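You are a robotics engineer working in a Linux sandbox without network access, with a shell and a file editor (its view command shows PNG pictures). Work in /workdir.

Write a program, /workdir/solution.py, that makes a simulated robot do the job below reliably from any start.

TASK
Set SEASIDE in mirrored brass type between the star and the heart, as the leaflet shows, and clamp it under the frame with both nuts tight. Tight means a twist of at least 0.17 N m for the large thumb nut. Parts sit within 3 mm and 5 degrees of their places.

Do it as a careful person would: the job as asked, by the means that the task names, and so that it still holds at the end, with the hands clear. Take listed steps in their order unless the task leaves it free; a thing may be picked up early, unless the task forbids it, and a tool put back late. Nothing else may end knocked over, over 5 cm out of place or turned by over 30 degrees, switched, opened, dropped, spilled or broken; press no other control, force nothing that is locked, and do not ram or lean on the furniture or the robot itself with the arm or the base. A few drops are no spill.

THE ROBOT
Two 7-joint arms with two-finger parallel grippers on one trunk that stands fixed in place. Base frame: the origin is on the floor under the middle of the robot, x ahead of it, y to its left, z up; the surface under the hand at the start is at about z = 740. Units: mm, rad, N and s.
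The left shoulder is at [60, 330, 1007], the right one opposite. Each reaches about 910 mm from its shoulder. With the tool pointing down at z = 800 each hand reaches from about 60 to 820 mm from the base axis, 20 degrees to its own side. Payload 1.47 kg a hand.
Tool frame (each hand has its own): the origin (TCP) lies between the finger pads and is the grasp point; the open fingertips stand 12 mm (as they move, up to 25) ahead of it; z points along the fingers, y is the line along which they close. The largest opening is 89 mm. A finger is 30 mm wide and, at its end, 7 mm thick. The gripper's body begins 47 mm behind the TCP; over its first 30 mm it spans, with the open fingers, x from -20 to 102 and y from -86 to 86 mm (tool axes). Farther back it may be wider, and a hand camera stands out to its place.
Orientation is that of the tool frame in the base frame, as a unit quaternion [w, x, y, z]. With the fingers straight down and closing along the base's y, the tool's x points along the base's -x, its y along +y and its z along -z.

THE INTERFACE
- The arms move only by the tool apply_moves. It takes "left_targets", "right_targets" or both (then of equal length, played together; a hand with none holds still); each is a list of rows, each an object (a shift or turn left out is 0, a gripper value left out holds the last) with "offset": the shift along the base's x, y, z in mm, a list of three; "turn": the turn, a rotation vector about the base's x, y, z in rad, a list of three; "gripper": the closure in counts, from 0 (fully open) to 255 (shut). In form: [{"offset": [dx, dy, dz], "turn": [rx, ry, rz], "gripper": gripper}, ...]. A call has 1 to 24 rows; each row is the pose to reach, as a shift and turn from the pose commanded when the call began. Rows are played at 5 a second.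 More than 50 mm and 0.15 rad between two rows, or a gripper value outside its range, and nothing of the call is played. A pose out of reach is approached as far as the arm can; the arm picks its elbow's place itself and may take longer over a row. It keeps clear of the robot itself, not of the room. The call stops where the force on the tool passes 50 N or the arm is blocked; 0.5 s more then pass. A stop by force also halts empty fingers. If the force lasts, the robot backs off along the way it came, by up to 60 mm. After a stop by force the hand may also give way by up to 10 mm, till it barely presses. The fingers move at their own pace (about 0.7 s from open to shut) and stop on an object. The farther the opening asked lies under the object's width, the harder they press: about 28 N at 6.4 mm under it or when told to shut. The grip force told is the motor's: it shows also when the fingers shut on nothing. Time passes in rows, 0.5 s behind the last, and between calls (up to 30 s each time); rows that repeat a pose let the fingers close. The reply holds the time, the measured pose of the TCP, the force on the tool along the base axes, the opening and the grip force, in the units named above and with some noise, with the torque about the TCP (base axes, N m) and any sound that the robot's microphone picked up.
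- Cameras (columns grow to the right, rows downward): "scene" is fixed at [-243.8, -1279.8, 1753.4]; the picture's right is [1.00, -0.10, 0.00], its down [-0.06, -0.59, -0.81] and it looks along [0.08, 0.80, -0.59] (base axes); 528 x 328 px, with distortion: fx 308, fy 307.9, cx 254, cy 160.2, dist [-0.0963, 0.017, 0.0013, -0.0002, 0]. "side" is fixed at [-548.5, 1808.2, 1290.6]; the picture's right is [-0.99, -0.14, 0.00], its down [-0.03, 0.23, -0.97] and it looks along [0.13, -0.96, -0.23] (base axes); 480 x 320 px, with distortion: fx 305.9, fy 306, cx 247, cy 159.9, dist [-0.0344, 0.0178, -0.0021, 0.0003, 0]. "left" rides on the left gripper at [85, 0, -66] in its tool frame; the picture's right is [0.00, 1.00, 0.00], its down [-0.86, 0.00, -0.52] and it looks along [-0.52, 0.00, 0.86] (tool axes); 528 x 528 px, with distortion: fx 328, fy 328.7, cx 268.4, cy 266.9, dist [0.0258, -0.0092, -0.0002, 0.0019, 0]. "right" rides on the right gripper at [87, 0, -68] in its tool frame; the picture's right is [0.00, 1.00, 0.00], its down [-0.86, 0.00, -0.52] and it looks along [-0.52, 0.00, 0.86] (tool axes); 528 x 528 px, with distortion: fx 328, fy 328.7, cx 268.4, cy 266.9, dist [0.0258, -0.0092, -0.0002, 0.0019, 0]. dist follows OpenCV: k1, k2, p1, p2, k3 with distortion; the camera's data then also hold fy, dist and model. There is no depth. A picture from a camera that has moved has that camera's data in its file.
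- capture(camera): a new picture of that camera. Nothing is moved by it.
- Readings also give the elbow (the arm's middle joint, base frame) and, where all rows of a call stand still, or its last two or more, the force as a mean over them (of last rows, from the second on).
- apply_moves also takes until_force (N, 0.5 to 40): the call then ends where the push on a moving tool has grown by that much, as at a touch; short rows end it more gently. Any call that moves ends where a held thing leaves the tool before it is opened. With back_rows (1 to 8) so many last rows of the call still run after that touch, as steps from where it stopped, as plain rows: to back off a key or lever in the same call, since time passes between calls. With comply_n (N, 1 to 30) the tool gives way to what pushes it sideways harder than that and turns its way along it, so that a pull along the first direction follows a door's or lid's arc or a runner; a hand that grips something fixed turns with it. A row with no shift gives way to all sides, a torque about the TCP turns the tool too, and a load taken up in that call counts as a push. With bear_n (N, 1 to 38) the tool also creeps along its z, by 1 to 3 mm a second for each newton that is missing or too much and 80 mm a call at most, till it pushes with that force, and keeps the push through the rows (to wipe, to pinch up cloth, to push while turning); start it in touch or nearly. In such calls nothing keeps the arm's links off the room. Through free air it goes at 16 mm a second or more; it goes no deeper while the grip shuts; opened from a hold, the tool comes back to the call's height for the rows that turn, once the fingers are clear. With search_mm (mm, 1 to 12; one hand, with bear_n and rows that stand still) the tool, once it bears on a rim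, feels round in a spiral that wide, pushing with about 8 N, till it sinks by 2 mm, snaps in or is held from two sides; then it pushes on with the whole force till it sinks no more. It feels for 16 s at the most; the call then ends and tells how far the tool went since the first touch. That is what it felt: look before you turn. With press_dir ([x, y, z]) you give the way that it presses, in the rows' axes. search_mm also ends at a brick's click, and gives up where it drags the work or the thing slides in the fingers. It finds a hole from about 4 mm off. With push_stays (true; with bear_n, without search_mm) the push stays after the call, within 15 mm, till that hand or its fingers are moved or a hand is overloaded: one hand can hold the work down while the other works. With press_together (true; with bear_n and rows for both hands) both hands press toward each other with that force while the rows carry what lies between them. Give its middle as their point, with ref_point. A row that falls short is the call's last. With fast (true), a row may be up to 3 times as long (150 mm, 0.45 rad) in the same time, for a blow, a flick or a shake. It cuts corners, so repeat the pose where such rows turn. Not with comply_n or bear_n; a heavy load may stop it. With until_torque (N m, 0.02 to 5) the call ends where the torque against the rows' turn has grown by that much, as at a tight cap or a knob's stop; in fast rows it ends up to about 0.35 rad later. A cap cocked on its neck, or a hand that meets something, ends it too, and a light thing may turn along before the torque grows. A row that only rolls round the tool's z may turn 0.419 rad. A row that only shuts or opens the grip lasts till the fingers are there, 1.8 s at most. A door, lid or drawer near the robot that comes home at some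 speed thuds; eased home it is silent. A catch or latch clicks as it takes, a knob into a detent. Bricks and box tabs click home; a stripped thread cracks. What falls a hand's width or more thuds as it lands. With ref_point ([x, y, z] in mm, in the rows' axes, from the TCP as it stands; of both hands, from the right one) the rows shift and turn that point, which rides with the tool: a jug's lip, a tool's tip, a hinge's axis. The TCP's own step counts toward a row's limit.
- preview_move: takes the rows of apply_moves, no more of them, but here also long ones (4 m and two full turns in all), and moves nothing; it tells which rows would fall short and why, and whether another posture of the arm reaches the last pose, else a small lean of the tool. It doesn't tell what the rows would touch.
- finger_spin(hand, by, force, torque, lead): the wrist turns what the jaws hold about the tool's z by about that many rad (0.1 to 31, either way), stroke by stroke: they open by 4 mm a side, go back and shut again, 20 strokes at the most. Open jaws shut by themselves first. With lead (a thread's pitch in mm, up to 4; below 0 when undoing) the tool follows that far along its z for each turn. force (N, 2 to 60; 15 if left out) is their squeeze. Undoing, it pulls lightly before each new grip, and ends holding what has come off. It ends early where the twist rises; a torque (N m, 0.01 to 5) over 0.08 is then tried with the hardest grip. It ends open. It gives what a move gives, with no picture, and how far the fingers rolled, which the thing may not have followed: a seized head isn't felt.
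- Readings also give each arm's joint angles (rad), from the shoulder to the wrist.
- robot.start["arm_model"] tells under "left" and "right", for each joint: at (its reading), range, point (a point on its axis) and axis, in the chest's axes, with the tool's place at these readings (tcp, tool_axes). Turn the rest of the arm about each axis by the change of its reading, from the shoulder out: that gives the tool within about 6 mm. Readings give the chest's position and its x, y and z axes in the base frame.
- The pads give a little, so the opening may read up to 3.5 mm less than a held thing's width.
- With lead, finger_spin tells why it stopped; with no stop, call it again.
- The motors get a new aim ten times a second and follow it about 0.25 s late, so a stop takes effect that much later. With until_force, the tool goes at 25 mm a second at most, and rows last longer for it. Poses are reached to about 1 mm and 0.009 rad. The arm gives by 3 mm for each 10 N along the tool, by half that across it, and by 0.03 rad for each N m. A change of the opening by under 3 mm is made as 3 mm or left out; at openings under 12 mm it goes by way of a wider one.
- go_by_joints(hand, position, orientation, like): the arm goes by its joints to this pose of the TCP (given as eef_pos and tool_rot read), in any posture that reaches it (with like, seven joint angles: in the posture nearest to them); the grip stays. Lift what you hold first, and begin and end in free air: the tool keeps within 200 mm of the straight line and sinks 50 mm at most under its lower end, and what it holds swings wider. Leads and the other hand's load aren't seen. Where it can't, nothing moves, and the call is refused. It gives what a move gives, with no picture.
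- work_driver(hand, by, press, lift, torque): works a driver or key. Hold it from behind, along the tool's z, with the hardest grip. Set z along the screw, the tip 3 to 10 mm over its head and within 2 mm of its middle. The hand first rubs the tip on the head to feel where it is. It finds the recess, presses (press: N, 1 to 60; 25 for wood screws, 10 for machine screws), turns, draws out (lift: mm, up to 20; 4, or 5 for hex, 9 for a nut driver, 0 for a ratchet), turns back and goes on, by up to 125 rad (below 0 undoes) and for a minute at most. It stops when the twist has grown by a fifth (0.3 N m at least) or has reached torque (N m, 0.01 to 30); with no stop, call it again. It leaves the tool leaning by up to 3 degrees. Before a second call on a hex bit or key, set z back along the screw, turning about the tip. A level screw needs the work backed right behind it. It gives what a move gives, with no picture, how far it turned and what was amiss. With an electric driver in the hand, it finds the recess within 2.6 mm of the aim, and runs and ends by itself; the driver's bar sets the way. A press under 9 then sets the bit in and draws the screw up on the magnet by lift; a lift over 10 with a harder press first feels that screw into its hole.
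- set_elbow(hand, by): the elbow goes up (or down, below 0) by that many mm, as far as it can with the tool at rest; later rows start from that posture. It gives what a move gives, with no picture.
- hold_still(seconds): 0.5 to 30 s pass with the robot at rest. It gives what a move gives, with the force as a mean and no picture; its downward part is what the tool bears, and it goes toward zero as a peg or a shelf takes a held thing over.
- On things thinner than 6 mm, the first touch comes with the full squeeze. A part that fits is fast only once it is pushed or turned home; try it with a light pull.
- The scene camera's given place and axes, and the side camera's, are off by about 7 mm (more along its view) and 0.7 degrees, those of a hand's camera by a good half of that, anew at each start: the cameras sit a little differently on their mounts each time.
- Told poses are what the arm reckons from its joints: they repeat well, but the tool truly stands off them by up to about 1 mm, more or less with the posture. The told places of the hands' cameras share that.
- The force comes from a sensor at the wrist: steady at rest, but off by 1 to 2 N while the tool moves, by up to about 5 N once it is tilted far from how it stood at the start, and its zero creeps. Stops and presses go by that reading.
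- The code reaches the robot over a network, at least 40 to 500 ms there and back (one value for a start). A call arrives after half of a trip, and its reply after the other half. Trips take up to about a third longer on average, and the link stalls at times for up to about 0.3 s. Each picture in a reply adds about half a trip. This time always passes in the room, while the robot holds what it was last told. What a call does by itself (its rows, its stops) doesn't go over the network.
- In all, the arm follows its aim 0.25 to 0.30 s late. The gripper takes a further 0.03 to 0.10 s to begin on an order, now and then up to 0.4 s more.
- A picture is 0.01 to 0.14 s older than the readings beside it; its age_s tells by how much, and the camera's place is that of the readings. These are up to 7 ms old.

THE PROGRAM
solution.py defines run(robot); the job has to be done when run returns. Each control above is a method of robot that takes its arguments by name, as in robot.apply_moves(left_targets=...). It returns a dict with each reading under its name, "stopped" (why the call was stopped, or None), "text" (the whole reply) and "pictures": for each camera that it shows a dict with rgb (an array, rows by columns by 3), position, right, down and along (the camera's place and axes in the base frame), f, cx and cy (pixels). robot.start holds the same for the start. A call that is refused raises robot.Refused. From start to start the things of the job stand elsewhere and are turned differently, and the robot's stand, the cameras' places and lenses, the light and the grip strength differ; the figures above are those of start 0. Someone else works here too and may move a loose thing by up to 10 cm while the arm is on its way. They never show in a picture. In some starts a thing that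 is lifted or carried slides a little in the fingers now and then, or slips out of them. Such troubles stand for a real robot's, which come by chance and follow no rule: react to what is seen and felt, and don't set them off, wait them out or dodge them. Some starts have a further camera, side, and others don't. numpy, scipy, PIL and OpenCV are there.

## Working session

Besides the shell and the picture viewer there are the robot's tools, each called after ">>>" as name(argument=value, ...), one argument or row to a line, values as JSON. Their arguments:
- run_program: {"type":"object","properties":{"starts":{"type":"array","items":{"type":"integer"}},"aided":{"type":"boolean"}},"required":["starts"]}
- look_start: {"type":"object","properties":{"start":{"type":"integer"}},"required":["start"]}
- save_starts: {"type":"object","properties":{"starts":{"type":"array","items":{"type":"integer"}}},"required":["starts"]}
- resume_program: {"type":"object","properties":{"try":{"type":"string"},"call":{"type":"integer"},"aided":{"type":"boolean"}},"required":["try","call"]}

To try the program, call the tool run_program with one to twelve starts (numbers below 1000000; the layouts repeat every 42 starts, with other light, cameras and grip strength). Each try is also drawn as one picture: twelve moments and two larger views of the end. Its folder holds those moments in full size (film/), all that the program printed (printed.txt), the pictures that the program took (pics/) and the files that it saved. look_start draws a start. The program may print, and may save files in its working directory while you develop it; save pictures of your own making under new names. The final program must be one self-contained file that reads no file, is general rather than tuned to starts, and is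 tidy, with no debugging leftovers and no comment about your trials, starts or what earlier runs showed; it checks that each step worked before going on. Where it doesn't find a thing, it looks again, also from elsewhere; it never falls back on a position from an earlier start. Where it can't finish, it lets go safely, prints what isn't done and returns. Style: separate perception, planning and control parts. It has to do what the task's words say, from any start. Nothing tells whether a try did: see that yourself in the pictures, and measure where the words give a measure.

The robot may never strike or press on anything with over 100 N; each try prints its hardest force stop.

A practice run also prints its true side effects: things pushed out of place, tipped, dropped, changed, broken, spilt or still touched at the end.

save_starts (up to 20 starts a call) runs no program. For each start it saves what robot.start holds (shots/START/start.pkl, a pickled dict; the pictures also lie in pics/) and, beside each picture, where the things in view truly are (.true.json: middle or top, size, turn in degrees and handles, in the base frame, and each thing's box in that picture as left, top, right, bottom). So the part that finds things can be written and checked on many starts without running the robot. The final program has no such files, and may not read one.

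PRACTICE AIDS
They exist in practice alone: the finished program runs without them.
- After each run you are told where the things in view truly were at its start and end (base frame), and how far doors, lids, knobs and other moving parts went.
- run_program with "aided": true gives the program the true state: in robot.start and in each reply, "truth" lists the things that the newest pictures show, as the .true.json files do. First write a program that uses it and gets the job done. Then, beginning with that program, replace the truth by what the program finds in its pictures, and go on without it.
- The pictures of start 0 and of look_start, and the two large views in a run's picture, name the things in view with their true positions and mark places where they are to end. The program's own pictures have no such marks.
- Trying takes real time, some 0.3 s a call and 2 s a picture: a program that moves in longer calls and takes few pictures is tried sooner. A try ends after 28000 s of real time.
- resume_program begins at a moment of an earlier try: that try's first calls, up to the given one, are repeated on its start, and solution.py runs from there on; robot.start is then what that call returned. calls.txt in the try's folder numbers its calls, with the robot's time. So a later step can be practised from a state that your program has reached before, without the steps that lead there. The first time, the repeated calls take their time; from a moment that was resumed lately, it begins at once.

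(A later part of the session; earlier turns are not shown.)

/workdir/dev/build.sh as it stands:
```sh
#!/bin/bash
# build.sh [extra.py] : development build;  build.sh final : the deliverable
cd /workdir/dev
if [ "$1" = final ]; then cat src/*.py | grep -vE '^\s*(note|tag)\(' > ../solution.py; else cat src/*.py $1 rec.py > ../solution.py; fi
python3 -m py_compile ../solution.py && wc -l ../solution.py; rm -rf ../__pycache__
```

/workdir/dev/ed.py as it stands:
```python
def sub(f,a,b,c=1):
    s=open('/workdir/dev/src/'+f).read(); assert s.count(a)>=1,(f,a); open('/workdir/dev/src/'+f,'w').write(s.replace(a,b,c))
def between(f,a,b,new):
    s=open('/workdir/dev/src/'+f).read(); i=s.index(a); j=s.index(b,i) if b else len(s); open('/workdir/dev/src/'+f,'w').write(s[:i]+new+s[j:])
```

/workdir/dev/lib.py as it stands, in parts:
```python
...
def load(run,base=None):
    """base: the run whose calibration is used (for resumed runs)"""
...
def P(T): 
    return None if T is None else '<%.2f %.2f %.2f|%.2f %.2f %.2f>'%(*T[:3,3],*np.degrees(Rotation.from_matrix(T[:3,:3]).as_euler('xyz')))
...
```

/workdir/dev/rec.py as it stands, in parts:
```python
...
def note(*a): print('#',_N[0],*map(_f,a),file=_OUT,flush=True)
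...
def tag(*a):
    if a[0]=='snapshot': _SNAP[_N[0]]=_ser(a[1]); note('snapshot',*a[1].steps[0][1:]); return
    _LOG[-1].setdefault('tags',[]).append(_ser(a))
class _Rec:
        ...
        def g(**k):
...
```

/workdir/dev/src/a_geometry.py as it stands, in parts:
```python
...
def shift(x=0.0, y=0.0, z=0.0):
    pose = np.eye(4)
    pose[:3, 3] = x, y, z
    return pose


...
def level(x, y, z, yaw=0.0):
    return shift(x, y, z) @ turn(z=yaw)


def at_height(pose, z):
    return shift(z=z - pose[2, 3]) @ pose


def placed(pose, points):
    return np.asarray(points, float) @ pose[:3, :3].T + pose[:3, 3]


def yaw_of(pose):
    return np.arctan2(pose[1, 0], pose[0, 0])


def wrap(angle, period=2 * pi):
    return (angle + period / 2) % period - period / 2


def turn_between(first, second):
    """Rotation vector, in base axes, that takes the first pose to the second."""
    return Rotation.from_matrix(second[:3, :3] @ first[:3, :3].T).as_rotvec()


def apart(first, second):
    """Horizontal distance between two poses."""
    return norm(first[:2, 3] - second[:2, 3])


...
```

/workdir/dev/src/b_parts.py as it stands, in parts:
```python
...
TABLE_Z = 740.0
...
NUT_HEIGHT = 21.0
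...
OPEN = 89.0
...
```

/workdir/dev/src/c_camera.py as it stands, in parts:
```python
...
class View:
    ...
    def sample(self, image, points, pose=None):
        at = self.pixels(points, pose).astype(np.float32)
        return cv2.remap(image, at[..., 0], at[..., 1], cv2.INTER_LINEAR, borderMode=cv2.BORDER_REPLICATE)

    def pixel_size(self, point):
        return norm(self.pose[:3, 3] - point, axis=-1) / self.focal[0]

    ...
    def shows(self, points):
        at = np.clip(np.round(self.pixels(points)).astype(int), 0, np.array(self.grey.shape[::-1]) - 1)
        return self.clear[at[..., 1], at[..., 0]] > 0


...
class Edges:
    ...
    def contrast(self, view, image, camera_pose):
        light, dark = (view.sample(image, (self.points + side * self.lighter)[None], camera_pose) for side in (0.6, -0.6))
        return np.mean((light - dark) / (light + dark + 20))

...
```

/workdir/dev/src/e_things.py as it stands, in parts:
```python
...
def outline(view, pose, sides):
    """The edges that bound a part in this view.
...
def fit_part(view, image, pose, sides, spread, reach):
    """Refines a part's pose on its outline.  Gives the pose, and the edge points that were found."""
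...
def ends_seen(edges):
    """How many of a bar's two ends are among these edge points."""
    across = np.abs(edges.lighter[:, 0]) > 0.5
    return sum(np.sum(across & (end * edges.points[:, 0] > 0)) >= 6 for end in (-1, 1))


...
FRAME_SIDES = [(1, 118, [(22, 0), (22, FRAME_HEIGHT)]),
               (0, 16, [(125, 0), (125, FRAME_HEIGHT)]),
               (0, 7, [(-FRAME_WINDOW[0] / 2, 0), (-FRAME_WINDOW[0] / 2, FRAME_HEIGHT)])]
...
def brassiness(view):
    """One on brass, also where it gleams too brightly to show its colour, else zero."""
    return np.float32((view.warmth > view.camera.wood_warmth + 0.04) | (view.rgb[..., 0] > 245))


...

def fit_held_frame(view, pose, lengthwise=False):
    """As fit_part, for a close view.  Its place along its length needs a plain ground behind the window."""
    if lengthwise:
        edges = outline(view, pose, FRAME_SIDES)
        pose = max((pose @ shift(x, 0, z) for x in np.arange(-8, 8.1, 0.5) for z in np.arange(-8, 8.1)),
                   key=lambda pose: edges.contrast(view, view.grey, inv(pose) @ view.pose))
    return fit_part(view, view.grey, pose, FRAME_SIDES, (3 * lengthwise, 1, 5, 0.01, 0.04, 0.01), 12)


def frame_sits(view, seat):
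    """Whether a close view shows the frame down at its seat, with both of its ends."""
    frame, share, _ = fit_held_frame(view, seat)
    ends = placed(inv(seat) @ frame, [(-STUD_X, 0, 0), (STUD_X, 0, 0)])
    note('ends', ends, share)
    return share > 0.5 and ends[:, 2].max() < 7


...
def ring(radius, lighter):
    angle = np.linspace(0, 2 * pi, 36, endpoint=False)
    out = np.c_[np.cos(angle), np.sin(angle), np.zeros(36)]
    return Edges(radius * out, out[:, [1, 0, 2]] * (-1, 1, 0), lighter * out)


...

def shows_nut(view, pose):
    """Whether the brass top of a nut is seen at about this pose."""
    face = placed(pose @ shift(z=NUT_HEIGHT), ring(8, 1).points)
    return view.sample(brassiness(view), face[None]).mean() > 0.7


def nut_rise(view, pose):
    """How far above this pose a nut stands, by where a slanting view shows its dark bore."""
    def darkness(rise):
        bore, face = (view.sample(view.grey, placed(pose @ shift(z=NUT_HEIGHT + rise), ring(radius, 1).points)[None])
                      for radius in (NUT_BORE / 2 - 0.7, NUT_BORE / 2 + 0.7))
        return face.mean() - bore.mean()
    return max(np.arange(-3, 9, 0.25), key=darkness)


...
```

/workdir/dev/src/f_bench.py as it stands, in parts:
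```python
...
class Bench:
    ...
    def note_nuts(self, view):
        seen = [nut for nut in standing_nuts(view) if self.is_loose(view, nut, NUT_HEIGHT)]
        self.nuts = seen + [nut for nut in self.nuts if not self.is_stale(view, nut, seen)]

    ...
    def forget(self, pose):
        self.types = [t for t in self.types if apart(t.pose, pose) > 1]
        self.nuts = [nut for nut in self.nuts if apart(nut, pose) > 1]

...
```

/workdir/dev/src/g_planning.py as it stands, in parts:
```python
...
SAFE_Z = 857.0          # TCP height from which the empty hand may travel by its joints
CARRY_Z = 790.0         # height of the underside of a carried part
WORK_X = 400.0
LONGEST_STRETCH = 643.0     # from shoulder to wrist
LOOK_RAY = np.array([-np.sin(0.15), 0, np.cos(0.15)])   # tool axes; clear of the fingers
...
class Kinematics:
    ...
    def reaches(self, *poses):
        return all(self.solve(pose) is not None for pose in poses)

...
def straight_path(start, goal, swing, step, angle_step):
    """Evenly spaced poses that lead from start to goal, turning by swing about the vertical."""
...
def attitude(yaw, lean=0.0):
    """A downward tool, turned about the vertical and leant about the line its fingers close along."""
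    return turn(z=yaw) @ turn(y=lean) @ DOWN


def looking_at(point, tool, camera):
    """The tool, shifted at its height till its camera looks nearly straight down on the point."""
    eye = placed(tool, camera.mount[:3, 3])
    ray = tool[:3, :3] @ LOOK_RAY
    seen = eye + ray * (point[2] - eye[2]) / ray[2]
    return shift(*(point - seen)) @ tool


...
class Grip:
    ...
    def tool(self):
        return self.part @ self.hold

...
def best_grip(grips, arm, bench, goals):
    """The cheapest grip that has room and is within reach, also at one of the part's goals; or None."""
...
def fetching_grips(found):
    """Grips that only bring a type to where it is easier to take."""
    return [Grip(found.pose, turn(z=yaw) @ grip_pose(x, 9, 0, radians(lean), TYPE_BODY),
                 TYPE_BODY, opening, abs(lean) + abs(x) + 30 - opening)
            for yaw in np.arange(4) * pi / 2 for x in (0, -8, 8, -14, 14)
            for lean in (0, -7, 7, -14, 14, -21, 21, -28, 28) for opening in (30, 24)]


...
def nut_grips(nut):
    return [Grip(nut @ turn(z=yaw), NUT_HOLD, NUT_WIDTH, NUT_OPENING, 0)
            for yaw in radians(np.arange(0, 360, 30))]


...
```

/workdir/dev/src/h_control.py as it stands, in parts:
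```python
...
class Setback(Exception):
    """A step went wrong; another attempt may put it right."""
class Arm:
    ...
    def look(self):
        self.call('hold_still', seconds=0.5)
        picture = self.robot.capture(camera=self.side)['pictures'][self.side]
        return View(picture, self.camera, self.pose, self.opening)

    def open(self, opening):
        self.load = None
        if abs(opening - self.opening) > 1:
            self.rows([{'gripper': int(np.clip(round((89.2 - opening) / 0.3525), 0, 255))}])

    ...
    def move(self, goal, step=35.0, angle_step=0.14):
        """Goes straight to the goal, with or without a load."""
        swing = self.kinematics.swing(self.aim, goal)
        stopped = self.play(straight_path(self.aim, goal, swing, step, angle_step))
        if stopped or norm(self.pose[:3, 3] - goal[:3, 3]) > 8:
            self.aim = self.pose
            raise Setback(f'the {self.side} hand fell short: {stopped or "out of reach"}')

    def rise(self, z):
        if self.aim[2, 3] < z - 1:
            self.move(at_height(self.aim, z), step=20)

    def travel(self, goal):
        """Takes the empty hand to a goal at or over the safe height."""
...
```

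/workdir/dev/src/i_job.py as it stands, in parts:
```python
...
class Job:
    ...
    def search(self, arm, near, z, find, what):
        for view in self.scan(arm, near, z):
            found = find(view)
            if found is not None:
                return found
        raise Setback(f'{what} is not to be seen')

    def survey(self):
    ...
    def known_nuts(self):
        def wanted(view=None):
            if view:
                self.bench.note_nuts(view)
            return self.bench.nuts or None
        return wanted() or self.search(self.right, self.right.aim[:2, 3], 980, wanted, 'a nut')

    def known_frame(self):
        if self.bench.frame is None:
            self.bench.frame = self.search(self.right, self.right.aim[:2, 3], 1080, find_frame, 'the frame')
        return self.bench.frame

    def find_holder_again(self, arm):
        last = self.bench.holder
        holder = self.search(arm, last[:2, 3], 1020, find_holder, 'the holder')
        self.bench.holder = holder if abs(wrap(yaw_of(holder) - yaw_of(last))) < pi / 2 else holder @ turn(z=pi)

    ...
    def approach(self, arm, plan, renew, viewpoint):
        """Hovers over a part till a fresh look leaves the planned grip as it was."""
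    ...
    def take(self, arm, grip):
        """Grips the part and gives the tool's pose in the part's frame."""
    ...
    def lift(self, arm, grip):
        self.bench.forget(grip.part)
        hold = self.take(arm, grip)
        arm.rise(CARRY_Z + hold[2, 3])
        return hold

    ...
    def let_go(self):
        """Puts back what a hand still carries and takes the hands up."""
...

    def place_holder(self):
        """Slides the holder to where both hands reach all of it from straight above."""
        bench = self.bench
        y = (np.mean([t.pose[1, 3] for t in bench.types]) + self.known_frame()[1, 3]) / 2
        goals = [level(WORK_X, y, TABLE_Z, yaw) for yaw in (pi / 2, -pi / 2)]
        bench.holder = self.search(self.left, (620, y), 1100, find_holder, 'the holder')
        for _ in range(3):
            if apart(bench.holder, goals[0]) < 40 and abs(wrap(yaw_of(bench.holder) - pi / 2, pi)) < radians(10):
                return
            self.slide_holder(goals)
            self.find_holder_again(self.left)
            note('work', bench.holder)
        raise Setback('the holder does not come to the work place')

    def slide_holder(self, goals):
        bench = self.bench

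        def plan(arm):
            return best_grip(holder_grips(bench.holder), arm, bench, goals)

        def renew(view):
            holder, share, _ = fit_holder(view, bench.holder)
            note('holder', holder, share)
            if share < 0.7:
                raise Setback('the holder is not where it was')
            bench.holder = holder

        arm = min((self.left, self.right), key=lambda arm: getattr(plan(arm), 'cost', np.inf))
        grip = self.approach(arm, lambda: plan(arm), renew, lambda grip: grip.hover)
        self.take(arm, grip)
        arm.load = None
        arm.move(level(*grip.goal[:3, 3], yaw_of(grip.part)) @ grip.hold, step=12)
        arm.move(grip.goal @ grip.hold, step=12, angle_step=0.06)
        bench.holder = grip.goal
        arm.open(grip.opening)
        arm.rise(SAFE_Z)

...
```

```bash
cd /workdir/dev && python3 - <<'E'
from ed import *
sub('src/e_things.py',"(view.rgb[..., 0] > 245))","(view.rgb[..., 1] > 200))")
between('src/e_things.py','def shows_nut(view, pose):','def nut_rise','''def shows_nut(view, pose):
    """Whether the bright top of a nut is seen at about this pose on the dark frame."""
    face = placed(pose @ shift(z=NUT_HEIGHT), ring(8, 1).points)
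    return np.mean(view.sample(view.rgb[..., 0], face[None]) > 120) > 0.8


''')
between('src/e_things.py','def fit_held_frame(','def frame_sits','''def fit_held_frame(view, pose, lengthwise=False):
    """As fit_part, for a close view.  Its place along its length needs a plain ground behind the window."""
    def clearest(sides, steps):
        edges = outline(view, pose, sides)
        return max((pose @ step for step in steps),
                   key=lambda pose: edges.contrast(view, view.grey, inv(pose) @ view.pose))

    pose = clearest(FRAME_SIDES[:1], [shift(z=z) for z in np.arange(-8, 8.1)])
    pose, share, edges = fit_part(view, view.grey, pose, FRAME_SIDES[:1], (0, 1, 5, 0.01, 0.04, 0.01), 12)
    if lengthwise and share:
        pose = clearest(FRAME_SIDES[2:], [shift(x) for x in np.arange(-10, 10.1, 0.25)])
        return fit_part(view, view.grey, pose, FRAME_SIDES, (3, 1, 1, 0.01, 0.01, 0.01), 5)
    return pose, share, edges


''')
E
cat ed.py; cat > /tmp/b.py <<'E'
from lib import *
for run in ['021_start4','021_start11','021_start12','021_start13','021_start14','021_start16','021_start17','020_start5','020_start6','020_start7','020_start9','020_start10']:
    V=load(run); R=[v for v in V.values() if v.side=='right']
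    lows=[];miss=0;tot=0
    for v in R:
        for t in v.truth or []:
            if 'nut' in t['name'] and t['centre'][2]<790 and t.get('tilt',0)<2:
                pts=placed(shift(*t['centre'])@shift(z=10.5),ring(8,1).points)
                if v.shows(pts).all() and v.pixel_size(np.array(t['centre']))<1:
                    lows.append(round(float(v.sample(brassiness(v),pts[None]).mean()),2))
    print(run,sorted(lows)[:5],end=' | ')
    k=0
    for v in R:
        for t in v.tags:
            if t[0]=='inframe' and k<4:
                pose=v.tool@inv(t[1]); f,sh,e=fit_held_frame(v,pose,k==0); k+=1
                print(P(inv(pose)@f) if k==1 else '%.1f'%(inv(pose)@f)[2,3],'%.2f'%sh,ends_seen(e),end='; ')
            if t[0]=='seat': print('sits',frame_sits(v,t[1]),end=' ')
    print()
E
./py /tmp/b.py
```

```text
def sub(f,a,b,c=1):
    s=open('/workdir/dev/src/'+f).read(); assert s.count(a)>=1,(f,a); open('/workdir/dev/src/'+f,'w').write(s.replace(a,b,c))
def between(f,a,b,new):
    s=open('/workdir/dev/src/'+f).read(); i=s.index(a); j=s.index(b,i) if b else len(s); open('/workdir/dev/src/'+f,'w').write(s[:i]+new+s[j:])
021_start4 [0.58, 0.58, 0.63, 0.64, 0.65] | <6.00 -0.14 0.31|-0.00 -0.18 0.07> 0.90 0; -0.0 0.89 0; 0.0 0.89 0; 0.4 0.90 0; sits True 
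021_start11 [0.0, 0.5, 0.51, 0.51, 0.51] | <4.50 -0.06 0.15|0.00 -0.03 -0.16> 0.84 0; -0.1 0.94 0; 0.0 0.92 0; 0.4 0.94 0; sits True 
021_start12 [0.46, 0.53, 0.55, 0.55, 0.65] | <3.50 0.02 0.59|-0.00 0.15 -0.10> 0.90 0; -0.0 0.91 0; 0.0 0.91 0; sits True 
021_start13 [1.0, 1.0, 1.0, 1.0, 1.0] | <6.50 -0.04 0.81|-0.00 0.30 -0.05> 0.95 0; -0.0 0.95 0; -0.0 0.92 0; 0.3 0.93 0; sits True 
021_start14 [0.9, 1.0, 1.0, 1.0, 1.0] | <0.57 -0.02 4.37|0.37 2.47 0.03> 1.00 2; 0.0 0.91 1; -0.0 0.91 1; sits True 
021_start16 [1.0, 1.0, 1.0, 1.0, 1.0] | <-0.79 0.06 0.23|0.15 0.06 -0.03> 0.90 2; -7.2 0.96 1; 0.0 0.96 1; sits True 
021_start17 [0.56, 0.6, 0.6, 0.63, 1.0] | <4.00 0.06 0.65|0.00 0.08 -0.08> 0.94 0; -0.1 0.92 0; 0.0 0.92 0; sits True 
020_start5 [1.0, 1.0, 1.0, 1.0, 1.0] | <4.50 0.02 0.26|-0.00 0.26 -0.12> 0.93 0; -0.1 0.94 0; 0.0 0.94 0; sits False 0.4 0.94 0; sits True 
020_start6 [1.0, 1.0, 1.0, 1.0, 1.0] | <1.22 -0.10 0.78|-0.00 0.42 -0.14> 0.98 1; -0.0 0.92 0; 0.0 0.91 0; sits True 
020_start7 [1.0, 1.0, 1.0, 1.0, 1.0] | <-0.18 -0.02 1.15|-0.01 0.08 -0.10> 0.97 1; -0.1 0.93 0; 0.0 0.93 0; sits True 
020_start9 [1.0, 1.0, 1.0, 1.0, 1.0] | <6.00 -0.14 -0.44|-0.00 0.00 -0.05> 0.93 0; -0.0 0.91 0; -0.0 0.91 0; sits True 
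020_start10 [1.0, 1.0, 1.0, 1.0, 1.0] | <4.50 0.09 -0.24|0.00 -0.05 0.07> 0.94 0; -0.0 0.91 0; 0.0 0.92 0; sits True Traceback (most recent call last):
  File "<stdin>", line 2, in <module>
  File "/workdir/dev/ed.py", line 2, in sub
    s=open('/workdir/dev/src/'+f).read(); assert s.count(a)>=1,(f,a); open('/workdir/dev/src/'+f,'w').write(s.replace(a,b,c))
      ~~~~^^^^^^^^^^^^^^^^^^^^^^^
FileNotFoundError: [Errno 2] No such file or directory: '/workdir/dev/src/src/e_things.py'
```

```bash
cd /workdir/dev && python3 - <<'E'
from ed import *
sub('e_things.py',"(view.rgb[..., 0] > 245))","(view.rgb[..., 1] > 200))")
between('e_things.py','def shows_nut(view, pose):','def nut_rise','''def shows_nut(view, pose):
    """Whether the bright top of a nut is seen at about this pose on the dark frame."""
    face = placed(pose @ shift(z=NUT_HEIGHT), ring(8, 1).points)
    return np.mean(view.sample(view.rgb[..., 0], face[None]) > 120) > 0.8


''')
between('e_things.py','def fit_held_frame(','def frame_sits','''def fit_held_frame(view, pose, lengthwise=False):
    """As fit_part, for a close view.  Its place along its length needs a plain ground behind the window."""
    def clearest(sides, steps):
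        edges = outline(view, pose, sides)
        return max((pose @ step for step in steps),
                   key=lambda pose: edges.contrast(view, view.grey, inv(pose) @ view.pose))

    pose = clearest(FRAME_SIDES[:1], [shift(z=z) for z in np.arange(-8, 8.1)])
    pose, share, edges = fit_part(view, view.grey, pose, FRAME_SIDES[:1], (0, 1, 5, 0.01, 0.04, 0.01), 12)
    if lengthwise and share:
        pose = clearest(FRAME_SIDES[2:], [shift(x) for x in np.arange(-10, 10.1, 0.25)])
        return fit_part(view, view.grey, pose, FRAME_SIDES, (3, 1, 1, 0.01, 0.01, 0.01), 5)
    return pose, share, edges


''')
E
./py /tmp/b.py
```

```text
021_start4 [1.0, 1.0, 1.0, 1.0, 1.0] | <0.23 -0.14 0.29|0.00 -0.17 0.07> 0.95 1; -0.0 0.95 0; 0.0 0.95 0; 0.4 0.96 0; sits True 
021_start11 [1.0, 1.0, 1.0, 1.0, 1.0] | <-0.16 -0.04 0.15|0.01 -0.03 -0.16> 0.88 1; -0.1 0.99 0; 0.0 0.98 0; 0.4 1.00 0; sits True 
021_start12 [1.0, 1.0, 1.0, 1.0, 1.0] | <-0.99 0.03 0.60|-0.00 0.15 -0.10> 0.93 0; -0.0 0.96 0; 0.0 0.97 0; sits True 
021_start13 [1.0, 1.0, 1.0, 1.0, 1.0] | <-0.12 -0.03 0.84|0.01 0.30 -0.05> 0.98 1; -0.0 1.00 0; -0.0 0.97 0; 0.3 0.98 0; sits True 
021_start14 [1.0, 1.0, 1.0, 1.0, 1.0] | <0.57 -0.02 4.36|0.35 2.47 0.02> 1.00 2; -0.3 0.96 0; -0.3 0.96 0; sits True 
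021_start16 [1.0, 1.0, 1.0, 1.0, 1.0] | <-0.79 0.06 0.23|0.15 0.06 -0.03> 0.90 2; -7.3 1.00 0; -0.1 1.00 0; sits True 
021_start17 [1.0, 1.0, 1.0, 1.0, 1.0] | <0.07 0.07 0.65|0.00 0.08 -0.08> 0.97 0; -0.1 0.98 0; 0.0 0.98 0; sits True 
020_start5 [1.0, 1.0, 1.0, 1.0, 1.0] | <-0.34 0.03 0.29|0.01 0.26 -0.12> 0.97 1; -0.1 1.00 0; 0.0 1.00 0; sits False 0.5 0.99 0; sits True 
020_start6 [1.0, 1.0, 1.0, 1.0, 1.0] | <1.21 -0.10 0.78|-0.00 0.42 -0.14> 0.98 1; -0.0 0.98 0; 0.0 0.97 0; sits True 
020_start7 [1.0, 1.0, 1.0, 1.0, 1.0] | <-0.17 -0.02 1.15|-0.01 0.09 -0.10> 0.97 1; -0.1 1.00 0; 0.0 0.99 0; sits True 
020_start9 [1.0, 1.0, 1.0, 1.0, 1.0] | <-0.45 -0.14 -0.43|-0.00 0.00 -0.05> 0.96 1; -0.1 0.96 0; -0.0 0.96 0; sits True 
020_start10 [1.0, 1.0, 1.0, 1.0, 1.0] | <0.09 0.08 -0.24|-0.00 -0.04 0.07> 0.97 0; -0.0 0.97 0; 0.0 0.98 0; sits True 
```

```bash
cd /workdir/dev && python3 - <<'E'
from ed import *
sub('g_planning.py',"CARRY_Z = 790.0         # height of the underside of a carried part\nWORK_X = 400.0\n",
"CARRY_Z = 790.0         # height of the underside of a carried part\nWORK_X = 400.0          # the holder is worked on at this distance, straight ahead of the robot\n")
between('i_job.py','    def place_holder(self):','        def plan(arm):','''    def place_holder(self):
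        """Slides the holder to where both hands reach all of it from straight above."""
        bench = self.bench
        gap = (np.mean([t.pose[1, 3] for t in bench.types]) + self.known_frame()[1, 3]) / 2
        goals = [level(WORK_X, 0, TABLE_Z, yaw) for yaw in (pi / 2, -pi / 2)]
        bench.holder = self.search(self.left, (620, gap), 1100, find_holder, 'the holder')
        for _ in range(3):
            if apart(bench.holder, goals[0]) < 40 and abs(wrap(yaw_of(bench.holder) - pi / 2, pi)) < radians(10):
                return
            self.slide_holder(goals, gap)
            self.find_holder_again(self.left)
            note('work', bench.holder)
        raise Setback('the holder does not come to the work place')

    def slide_holder(self, goals, gap):
        """Draws the holder out of the gap between the boards, turns it and slides it to the work place."""
        bench = self.bench

''')
sub('i_job.py','''        arm.move(level(*grip.goal[:3, 3], yaw_of(grip.part)) @ grip.hold, step=12)
        arm.move(grip.goal @ grip.hold, step=12, angle_step=0.06)
''','''        for pose in (level(WORK_X, gap, TABLE_Z, yaw_of(grip.part)), shift(y=gap) @ grip.goal, grip.goal):
            arm.move(pose @ grip.hold, step=12, angle_step=0.06)
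''')
E
cat > /tmp/drop.py <<'E'
def dev_run(robot):
    job=Job(robot); job.survey(); bench=job.bench
    rng=np.random.default_rng(int(abs(robot.start['left_eef_pos'][0])*10))
    bench.holder=level(400,0,TABLE_Z,pi/2)
    def drop(arm,grip,hold,goal,share):
        arm.load=None
        path=straight_path(arm.aim,goal,0,35 if apart(arm.aim,goal)>5 else 20,0.14)
        k=int(share*len(path))
        rows=[{'offset':(p[:3,3]-arm.aim[:3,3]).tolist(),'turn':turn_between(arm.aim,p).tolist(),'gripper':255 if i<k else 100} for i,p in enumerate(path)]
        arm.rows(rows); arm.aim=goal
        arm.rise(SAFE_Z)
        return path[min(k+1,len(path)-1)]
    def peek(arm,at):
        for z,yaw in((SAFE_Z+20,0),(960,0.5)):
            arm.travel(looking_at(np.array([*at[:2,3],755.]),at_height(at,z)@inv(at_height(at,0))@shift(*at[:2,3],0)@attitude(arm.kinematics.sign*yaw),arm.camera)); arm.open(OPEN)
            v=arm.look(); tag('fallen',at)
    arm=job.right
    for k in range(2):
        grip=job.approach(arm,lambda: best_grip([g for n in job.known_nuts()[-1:] for g in nut_grips(n)],arm,bench,[level(400,-200,760,-pi/2)]),lambda v:None,lambda g:g.hover)
        bench.forget(grip.part)
        if k==0:
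            hold=job.take(arm,grip); arm.rise(CARRY_Z+hold[2,3])
            goal=shift(*(np.array([380,-150,0])-arm.aim[:3,3]*(1,1,0)))@arm.aim
            at=drop(arm,grip,hold,goal,rng.uniform(0.2,0.7))
        else:
            hold=job.take(arm,grip); arm.rise(rng.uniform(765,790)+hold[2,3])
            at=drop(arm,grip,hold,shift(z=20)@arm.aim,0)
        note('DROP nut',k,at); peek(arm,at)
    arm=job.left
    for k,t in enumerate(sorted(bench.types,key=lambda t:-t.pose[1,3])[:3]):
        grip=job.approach(arm,lambda: best_grip(fetching_grips(t),arm,bench,[level(400,100,760,pi/2)]),lambda v:None,lambda g:g.hover)
        hold=job.lift(arm,grip)
        goal=shift(*(np.array([400,50,0])-arm.aim[:3,3]*(1,1,0)))@arm.aim
        at=drop(arm,grip,hold,goal,rng.uniform(0.0,0.5)); note('DROP',t.glyph,at); peek(arm,at)
E
./build.sh /tmp/drop.py
```

```text
1686 ../solution.py
```

>>> run_program(
  starts=[18,19,22,23,26,27],
  aided=true,
)

```text
start 18: the program ran to its end; ended at 60 s after 42 calls; force stops 0; side effects: none; picture: runs/022_start18/film.png
truly, at the start (base frame, mm): type holder middle [595.0, -108.0, 760.0], turned 6.0 degrees; star type middle [609.0, 101.0, 760.0], turned -87.0 degrees; letter s type middle [684.0, 178.0, 760.0], turned 90.0 degrees; letter e type middle [540.0, 298.0, 760.0], turned -82.0 degrees; letter a type middle [540.0, 118.0, 760.0], turned -90.0 degrees; letter s type middle [612.0, 238.0, 760.0], turned 0.0 degrees; letter i type middle [540.0, 238.0, 760.0], turned -96.0 degrees; letter d type middle [684.0, 238.0, 760.0], turned 90.0 degrees; letter e type middle [612.0, 178.0, 760.0], turned -180.0 degrees; heart type middle [540.0, 178.0, 760.0], turned -85.0 degrees; clamp frame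 middle [656.0, -381.0, 759.0], turned -90.0 degrees; large thumb nut middle [556.0, -311.0, 758.0], turned -90.0 degrees; large thumb nut middle [543.0, -410.0, 758.0], turned -165.0 degrees; clamp board middle [601.0, -381.0, 748.0], turned -90.0 degrees; letter t type middle [612.0, 298.0, 760.0], turned 85.0 degrees; type board middle [610.0, 220.0, 744.0], turned -90.0 degrees
truly, at the end (base frame, mm): type holder middle [595.0, -108.0, 760.0], turned 6.0 degrees; star type middle [609.0, 101.0, 760.0], turned -87.0 degrees; letter s type middle [684.0, 178.0, 760.0], turned 90.0 degrees; letter e type middle [540.0, 298.0, 760.0], turned -82.0 degrees; letter a type middle [540.0, 118.0, 760.0], turned -90.0 degrees; letter s type middle [612.0, 238.0, 760.0], turned 0.0 degrees; letter i type middle [540.0, 238.0, 760.0], turned -96.0 degrees; letter d type middle [684.0, 238.0, 760.0], turned 90.0 degrees; letter e type middle [612.0, 178.0, 760.0], turned -180.0 degrees; heart type middle [540.0, 178.0, 760.0], turned -85.0 degrees; clamp frame middle [656.0, -381.0, 759.0], turned -90.0 degrees; large thumb nut middle [542.0, -410.0, 758.0], turned -170.0 degrees; clamp board middle [601.0, -381.0, 748.0], turned -90.0 degrees; eyelet tin middle [515.0, -625.0, 755.0], turned -84.0 degrees; red tape gun middle [399.0, -728.0, 769.0], turned 0.0 degrees; letter t type middle [612.0, 298.0, 760.0], turned 85.0 degrees
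ch of the {self.side} hand')
<run_path>.Setback: a pose is out of reach of the right hand

start 19: the program ran to its end; ended at 73 s after 42 calls; force stops 0; side effects: none; picture: runs/022_start19/film.png
truly, at the start (base frame, mm): type holder middle [583.0, -3.0, 760.0], turned -20.0 degrees; star type middle [612.0, 168.0, 760.0], turned -90.0 degrees; letter s type middle [683.0, 246.0, 760.0], turned -150.0 degrees; letter e type middle [557.0, 337.0, 760.0], turned 33.0 degrees; letter a type middle [540.0, 168.0, 760.0], turned -90.0 degrees; letter s type middle [594.0, 268.0, 760.0], turned -53.0 degrees; letter i type middle [540.0, 288.0, 760.0], turned -96.0 degrees; letter d type middle [684.0, 288.0, 760.0], turned 90.0 degrees; letter e type middle [612.0, 228.0, 760.0], turned 180.0 degrees; heart type middle [540.0, 228.0, 760.0], turned -85.0 degrees; clamp frame middle [647.0, -305.0, 759.0], turned -92.0 degrees; large thumb nut middle [549.0, -232.0, 758.0], turned -92.0 degrees; large thumb nut middle [546.0, -312.0, 758.0], turned -92.0 degrees; letter t type middle [612.0, 348.0, 760.0], turned 85.0 degrees; type board middle [610.0, 270.0, 744.0], turned -90.0 degrees; letter r type middle [684.0, 348.0, 760.0], turned -90.0 degrees
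truly, at the end (base frame, mm): type holder middle [583.0, -3.0, 760.0], turned -20.0 degrees; star type middle [612.0, 168.0, 760.0], turned -90.0 degrees; letter s type middle [683.0, 246.0, 760.0], turned -150.0 degrees; letter e type middle [557.0, 337.0, 760.0], turned 33.0 degrees; letter a type middle [540.0, 168.0, 760.0], turned -90.0 degrees; letter s type middle [594.0, 268.0, 760.0], turned -53.0 degrees; letter i type middle [540.0, 288.0, 760.0], turned -96.0 degrees; letter d type middle [684.0, 288.0, 760.0], turned 90.0 degrees; letter e type middle [612.0, 228.0, 760.0], turned 180.0 degrees; heart type middle [540.0, 228.0, 760.0], turned -85.0 degrees; clamp frame middle [647.0, -305.0, 759.0], turned -92.0 degrees; large thumb nut middle [482.0, -201.0, 758.0], turned -95.0 degrees; large thumb nut middle [545.0, -311.0, 758.0], turned -93.0 degrees; clamp board middle [592.0, -303.0, 748.0], turned -92.0 degrees; eyelet tin middle [515.0, -575.0, 755.0], turned -84.0 degrees; letter t type middle [612.0, 348.0, 760.0], turned 85.0 degrees
ch of the {self.side} hand')
<run_path>.Setback: a pose is out of reach of the right hand

start 22: the program ran to its end; ended at 40 s after 22 calls; force stops 0; side effects: none; picture: runs/022_start22/film.png
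truly, at the start (base frame, mm): type holder middle [606.0, 76.0, 760.0], turned -128.0 degrees; star type middle [612.0, 268.0, 760.0], turned -90.0 degrees; letter s type middle [684.0, 328.0, 760.0], turned 90.0 degrees; letter e type middle [540.0, 448.0, 760.0], turned -82.0 degrees; letter a type middle [540.0, 268.0, 760.0], turned -90.0 degrees; letter s type middle [612.0, 388.0, 760.0], turned 0.0 degrees; letter i type middle [540.0, 388.0, 760.0], turned -96.0 degrees; letter d type middle [684.0, 388.0, 760.0], turned 90.0 degrees; letter e type middle [626.0, 331.0, 760.0], turned -89.0 degrees; heart type middle [540.0, 328.0, 760.0], turned -85.0 degrees; clamp frame middle [646.0, -239.0, 759.0], turned -101.0 degrees; large thumb nut middle [561.0, -151.0, 758.0], turned -101.0 degrees; large thumb nut middle [546.0, -230.0, 758.0], turned -101.0 degrees; letter t type middle [612.0, 448.0, 760.0], turned 85.0 degrees; type board middle [610.0, 370.0, 744.0], turned -90.0 degrees; letter r type middle [684.0, 448.0, 760.0], turned -90.0 degrees
truly, at the end (base frame, mm): type holder middle [606.0, 76.0, 760.0], turned -128.0 degrees; star type middle [612.0, 268.0, 760.0], turned -90.0 degrees; letter s type middle [684.0, 328.0, 760.0], turned 90.0 degrees; letter e type middle [540.0, 448.0, 760.0], turned -82.0 degrees; letter a type middle [540.0, 268.0, 760.0], turned -90.0 degrees; letter s type middle [612.0, 388.0, 760.0], turned 0.0 degrees; letter i type middle [540.0, 388.0, 760.0], turned -96.0 degrees; letter d type middle [684.0, 388.0, 760.0], turned 90.0 degrees; letter e type middle [626.0, 331.0, 760.0], turned -89.0 degrees; heart type middle [540.0, 328.0, 760.0], turned -85.0 degrees; clamp frame middle [646.0, -239.0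, 759.0], turned -101.0 degrees; large thumb nut middle [492.0, -200.0, 758.0], turned -102.0 degrees; clamp board middle [592.0, -228.0, 748.0], turned -101.0 degrees; letter t type middle [612.0, 448.0, 760.0], turned 85.0 degrees; title stamp leaflet middle [881.0, 46.0, 873.0], turned -90.0 degrees; type board middle [610.0, 370.0, 744.0], turned -90.0 degrees
the {self.side} hand missed its grip')
<run_path>.Setback: the right hand missed its grip

start 23: the program ran to its end; ended at 36 s after 22 calls; force stops 0; side effects: none; picture: runs/022_start23/film.png
truly, at the start (base frame, mm): type holder middle [642.0, 37.0, 760.0], turned -132.0 degrees; star type middle [612.0, 218.0, 760.0], turned -90.0 degrees; letter s type middle [693.0, 278.0, 760.0], turned 80.0 degrees; letter e type middle [552.0, 382.0, 760.0], turned -13.0 degrees; letter a type middle [540.0, 218.0, 760.0], turned -90.0 degrees; letter s type middle [612.0, 338.0, 760.0], turned 0.0 degrees; letter i type middle [540.0, 338.0, 760.0], turned -96.0 degrees; letter d type middle [680.0, 325.0, 760.0], turned -55.0 degrees; letter e type middle [612.0, 278.0, 760.0], turned 180.0 degrees; heart type middle [540.0, 278.0, 760.0], turned -85.0 degrees; clamp frame middle [642.0, -318.0, 759.0], turned -90.0 degrees; large thumb nut middle [559.0, -252.0, 758.0], turned -84.0 degrees; large thumb nut middle [558.0, -312.0, 758.0], turned -118.0 degrees; clamp board middle [587.0, -318.0, 748.0], turned -90.0 degrees; type board middle [610.0, 320.0, 744.0], turned -90.0 degrees; letter t type middle [612.0, 398.0, 760.0], turned 85.0 degrees
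truly, at the end (base frame, mm): type holder middle [642.0, 37.0, 760.0], turned -132.0 degrees; star type middle [612.0, 218.0, 760.0], turned -90.0 degrees; letter s type middle [693.0, 278.0, 760.0], turned 80.0 degrees; letter e type middle [552.0, 382.0, 760.0], turned -13.0 degrees; letter a type middle [540.0, 218.0, 760.0], turned -90.0 degrees; letter s type middle [612.0, 338.0, 760.0], turned 0.0 degrees; letter i type middle [540.0, 338.0, 760.0], turned -96.0 degrees; letter d type middle [680.0, 325.0, 760.0], turned -55.0 degrees; letter e type middle [612.0, 278.0, 760.0], turned 180.0 degrees; heart type middle [540.0, 278.0, 760.0], turned -85.0 degrees; clamp frame middle [642.0, -318.0, 759.0], turned -90.0 degrees; large thumb nut middle [514.0, -208.0, 758.0], turned -85.0 degrees; large thumb nut middle [558.0, -312.0, 758.0], turned -118.0 degrees; clamp board middle [587.0, -318.0, 748.0], turned -90.0 degrees; eyelet tin middle [515.0, -525.0, 755.0], turned -84.0 degrees; letter t type middle [612.0, 398.0, 760.0], turned 85.0 degrees
the {self.side} hand missed its grip')
<run_path>.Setback: the right hand missed its grip

start 26: the program ran to its end; ended at 61 s after 42 calls; force stops 0; side effects: none; picture: runs/022_start26/film.png
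truly, at the start (base frame, mm): type holder middle [566.0, -9.0, 760.0], turned 29.0 degrees; star type middle [624.0, 235.0, 760.0], turned -36.0 degrees; letter s type middle [684.0, 278.0, 760.0], turned 90.0 degrees; letter e type middle [540.0, 398.0, 760.0], turned -82.0 degrees; letter a type middle [540.0, 218.0, 760.0], turned -90.0 degrees; letter s type middle [612.0, 338.0, 760.0], turned 0.0 degrees; letter i type middle [540.0, 338.0, 760.0], turned -96.0 degrees; letter d type middle [684.0, 338.0, 760.0], turned 90.0 degrees; letter e type middle [612.0, 278.0, 760.0], turned -180.0 degrees; heart type middle [540.0, 278.0, 760.0], turned -85.0 degrees; clamp frame middle [655.0, -301.0, 759.0], turned -85.0 degrees; large thumb nut middle [550.0, -240.0, 758.0], turned -85.0 degrees; large thumb nut middle [556.0, -320.0, 758.0], turned -85.0 degrees; letter t type middle [612.0, 398.0, 760.0], turned 85.0 degrees; type board middle [610.0, 320.0, 744.0], turned -90.0 degrees; letter r type middle [684.0, 398.0, 760.0], turned -90.0 degrees
truly, at the end (base frame, mm): type holder middle [566.0, -9.0, 760.0], turned 29.0 degrees; star type middle [624.0, 235.0, 760.0], turned -36.0 degrees; letter s type middle [684.0, 278.0, 760.0], turned 90.0 degrees; letter e type middle [540.0, 398.0, 760.0], turned -82.0 degrees; letter a type middle [540.0, 218.0, 760.0], turned -90.0 degrees; letter s type middle [612.0, 338.0, 760.0], turned 0.0 degrees; letter i type middle [540.0, 338.0, 760.0], turned -96.0 degrees; letter d type middle [684.0, 338.0, 760.0], turned 90.0 degrees; letter e type middle [612.0, 278.0, 760.0], turned -180.0 degrees; heart type middle [540.0, 278.0, 760.0], turned -85.0 degrees; clamp frame middle [655.0, -301.0, 759.0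], turned -85.0 degrees; large thumb nut middle [514.0, -219.0, 758.0], turned -78.0 degrees; large thumb nut middle [556.0, -321.0, 758.0], turned -81.0 degrees; clamp board middle [600.0, -306.0, 748.0], turned -85.0 degrees; eyelet tin middle [515.0, -525.0, 755.0], turned -84.0 degrees; red tape gun middle [399.0, -628.0, 769.0], turned 0.0 degrees
ch of the {self.side} hand')
<run_path>.Setback: a pose is out of reach of the right hand

start 27: the program ran to its end; ended at 61 s after 42 calls; force stops 0; side effects: none; picture: runs/022_start27/film.png
truly, at the start (base frame, mm): type holder middle [611.0, -85.0, 760.0], turned 147.0 degrees; star type middle [612.0, 118.0, 760.0], turned -90.0 degrees; letter s type middle [684.0, 178.0, 760.0], turned 90.0 degrees; letter e type middle [540.0, 298.0, 760.0], turned -82.0 degrees; letter a type middle [540.0, 118.0, 760.0], turned -90.0 degrees; letter s type middle [612.0, 238.0, 760.0], turned 0.0 degrees; letter i type middle [540.0, 238.0, 760.0], turned -96.0 degrees; letter d type middle [700.0, 246.0, 760.0], turned -45.0 degrees; letter e type middle [612.0, 178.0, 760.0], turned 180.0 degrees; heart type middle [540.0, 178.0, 760.0], turned -85.0 degrees; clamp frame middle [667.0, -379.0, 759.0], turned -90.0 degrees; large thumb nut middle [568.0, -308.0, 758.0], turned -90.0 degrees; large thumb nut middle [555.0, -363.0, 758.0], turned 75.0 degrees; type board middle [610.0, 220.0, 744.0], turned -90.0 degrees; letter t type middle [612.0, 298.0, 760.0], turned 85.0 degrees; clamp board middle [612.0, -379.0, 748.0], turned -90.0 degrees
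truly, at the end (base frame, mm): type holder middle [611.0, -85.0, 760.0], turned 147.0 degrees; star type middle [612.0, 118.0, 760.0], turned -90.0 degrees; letter s type middle [684.0, 178.0, 760.0], turned 90.0 degrees; letter e type middle [540.0, 298.0, 760.0], turned -82.0 degrees; letter a type middle [540.0, 118.0, 760.0], turned -90.0 degrees; letter s type middle [612.0, 238.0, 760.0], turned 0.0 degrees; letter i type middle [540.0, 238.0, 760.0], turned -96.0 degrees; letter d type middle [700.0, 246.0, 760.0], turned -45.0 degrees; letter e type middle [612.0, 178.0, 760.0], turned 180.0 degrees; heart type middle [540.0, 178.0, 760.0], turned -85.0 degrees; clamp frame middle [667.0, -379.0, 759.0], turned -90.0 degrees; large thumb nut middle [554.0, -363.0, 758.0], turned 83.0 degrees; clamp board middle [612.0, -379.0, 748.0], turned -90.0 degrees; eyelet tin middle [515.0, -625.0, 755.0], turned -84.0 degrees; red tape gun middle [399.0, -728.0, 769.0], turned 0.0 degrees; letter t type middle [612.0, 298.0, 760.0], turned 85.0 degrees
ch of the {self.side} hand')
<run_path>.Setback: a pose is out of reach of the right hand
```

```bash
cd /workdir/dev && grep -hE "^T|DROP" ../runs/022_start{18,19,22,23,26,27}/trace.txt | sed -E 's/letter [a-z] type\([^;]*;?//g' | cut -c1-200 | grep -E "DROP|nut" | head -40
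cat > /tmp/drop.py <<'E'
def drop(arm,goal,share):
    arm.load=None
    path=straight_path(arm.aim,goal,0,35 if apart(arm.aim,goal)>5 else 20,0.14)
    k=int(share*len(path))
    rows=[{'offset':(p[:3,3]-arm.aim[:3,3]).tolist(),'turn':turn_between(arm.aim,p).tolist(),'gripper':255 if i<k else 60} for i,p in enumerate(path)]
    arm.rows(rows); arm.aim=goal
    arm.rise(SAFE_Z)
    return path[min(k+1,len(path)-1)]
def peek(arm,at,z=900):
    poses=[looking_at(np.array([*at[:2,3],755.]),shift(*at[:2,3],z)@attitude(arm.kinematics.sign*yaw),arm.camera) for yaw in (0,0.4,0.8,-0.5,1.5)]
    arm.travel(next(p for p in poses if arm.kinematics.reaches(p))); arm.open(OPEN)
    v=arm.look(); tag('fallen',at); return v
def dev_run(robot):
    job=Job(robot); job.survey(); bench=job.bench
    rng=np.random.default_rng(int(abs(robot.start['left_eef_pos'][0])*10))
    bench.holder=level(200,0,TABLE_Z,pi/2)
    arm=job.right
    for k in range(12):
        if not bench.nuts: break
        try:
            grip=job.approach(arm,lambda: best_grip([g for n in bench.nuts for g in nut_grips(n)],arm,bench,[level(400,-200,760,-pi/2)]),bench.note_nuts,
               lambda grip: looking_at(placed(grip.part, (0, 0, NUT_HEIGHT)), grip.hover, arm.camera))
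            hold=job.lift(arm,grip); arm.rise(797+hold[2,3])
        except Setback as e:
            note('SETBACK',e); job.let_go(); continue
        target=np.array([380,-350 if arm.aim[1,3]>-220 else -80,0])
        at=drop(arm,shift(*(target-arm.aim[:3,3]*(1,1,0)))@arm.aim,rng.uniform(0.4,0.7))
        note('DROP nut',k,at); bench.note_nuts(peek(arm,at,960))
E
./build.sh /tmp/drop.py
```

```text
T 4 star type(609.0, 101.0, 760.0) y-87.0 t0;        heart type(540.0, 178.0, 760.0) y-85.0 t0; clamp frame(656.0, -381.0, 759.0) y-90.0 t0; large thumb nut(556.0, -311.0, 758.0) y-90.0 t0; large thum
# 25 DROP nut 0 <405.2 -173.0 828.1|180.0 0.0 90.0>
T 29 large thumb nut(434.0, -212.0, 752.0) y-81.0 t65; 
# 42 DROP nut 1 <542.9 -409.5 830.6|180.0 0.0 90.0>
    note('DROP nut',k,at); peek(arm,at)
T 4 star type(612.0, 168.0, 760.0) y-90.0 t0;        heart type(540.0, 228.0, 760.0) y-85.0 t0; clamp frame(647.0, -305.0, 759.0) y-92.0 t0; large thumb nut(549.0, -232.0, 758.0) y-92.0 t0; large thum
# 25 DROP nut 0 <436.0 -177.4 828.8|180.0 0.0 90.0>
T 29 large thumb nut(482.0, -201.0, 758.0) y-95.0 t0; title stamp leaflet(868.0, -4.0, 873.0) y-90.0 t0
# 42 DROP nut 1 <545.6 -312.1 826.4|180.0 0.0 90.0>
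    note('DROP nut',k,at); peek(arm,at)
T 4 star type(612.0, 268.0, 760.0) y-90.0 t0;        heart type(540.0, 328.0, 760.0) y-85.0 t0; clamp frame(646.0, -239.0, 759.0) y-101.0 t0; large thumb nut(561.0, -151.0, 758.0) y-101.0 t0; large th
T 4 star type(612.0, 218.0, 760.0) y-90.0 t0;        heart type(540.0, 278.0, 760.0) y-85.0 t0; clamp frame(642.0, -318.0, 759.0) y-90.0 t0; large thumb nut(559.0, -252.0, 758.0) y-84.0 t0; large thum
T 4 star type(624.0, 235.0, 760.0) y-36.0 t0;        heart type(540.0, 278.0, 760.0) y-85.0 t0; clamp frame(655.0, -301.0, 759.0) y-85.0 t0; large thumb nut(550.0, -240.0, 758.0) y-85.0 t0; large thum
# 25 DROP nut 0 <464.8 -195.3 828.3|180.0 0.0 90.0>
T 29 large thumb nut(514.0, -219.0, 758.0) y-78.0 t0
# 42 DROP nut 1 <556.1 -320.4 827.8|180.0 0.0 90.0>
    note('DROP nut',k,at); peek(arm,at)
T 4 star type(612.0, 118.0, 760.0) y-90.0 t0;        heart type(540.0, 178.0, 760.0) y-85.0 t0; clamp frame(667.0, -379.0, 759.0) y-90.0 t0; large thumb nut(568.0, -308.0, 758.0) y-90.0 t0; large thum
# 25 DROP nut 0 <426.8 -189.7 828.4|180.0 0.0 90.0>
T 29 large thumb nut(464.0, -220.0, 750.0) y-89.0 t0; 
# 42 DROP nut 1 <554.6 -363.9 829.6|180.0 0.0 90.0>
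    note('DROP nut',k,at); peek(arm,at)
1680 ../solution.py
```

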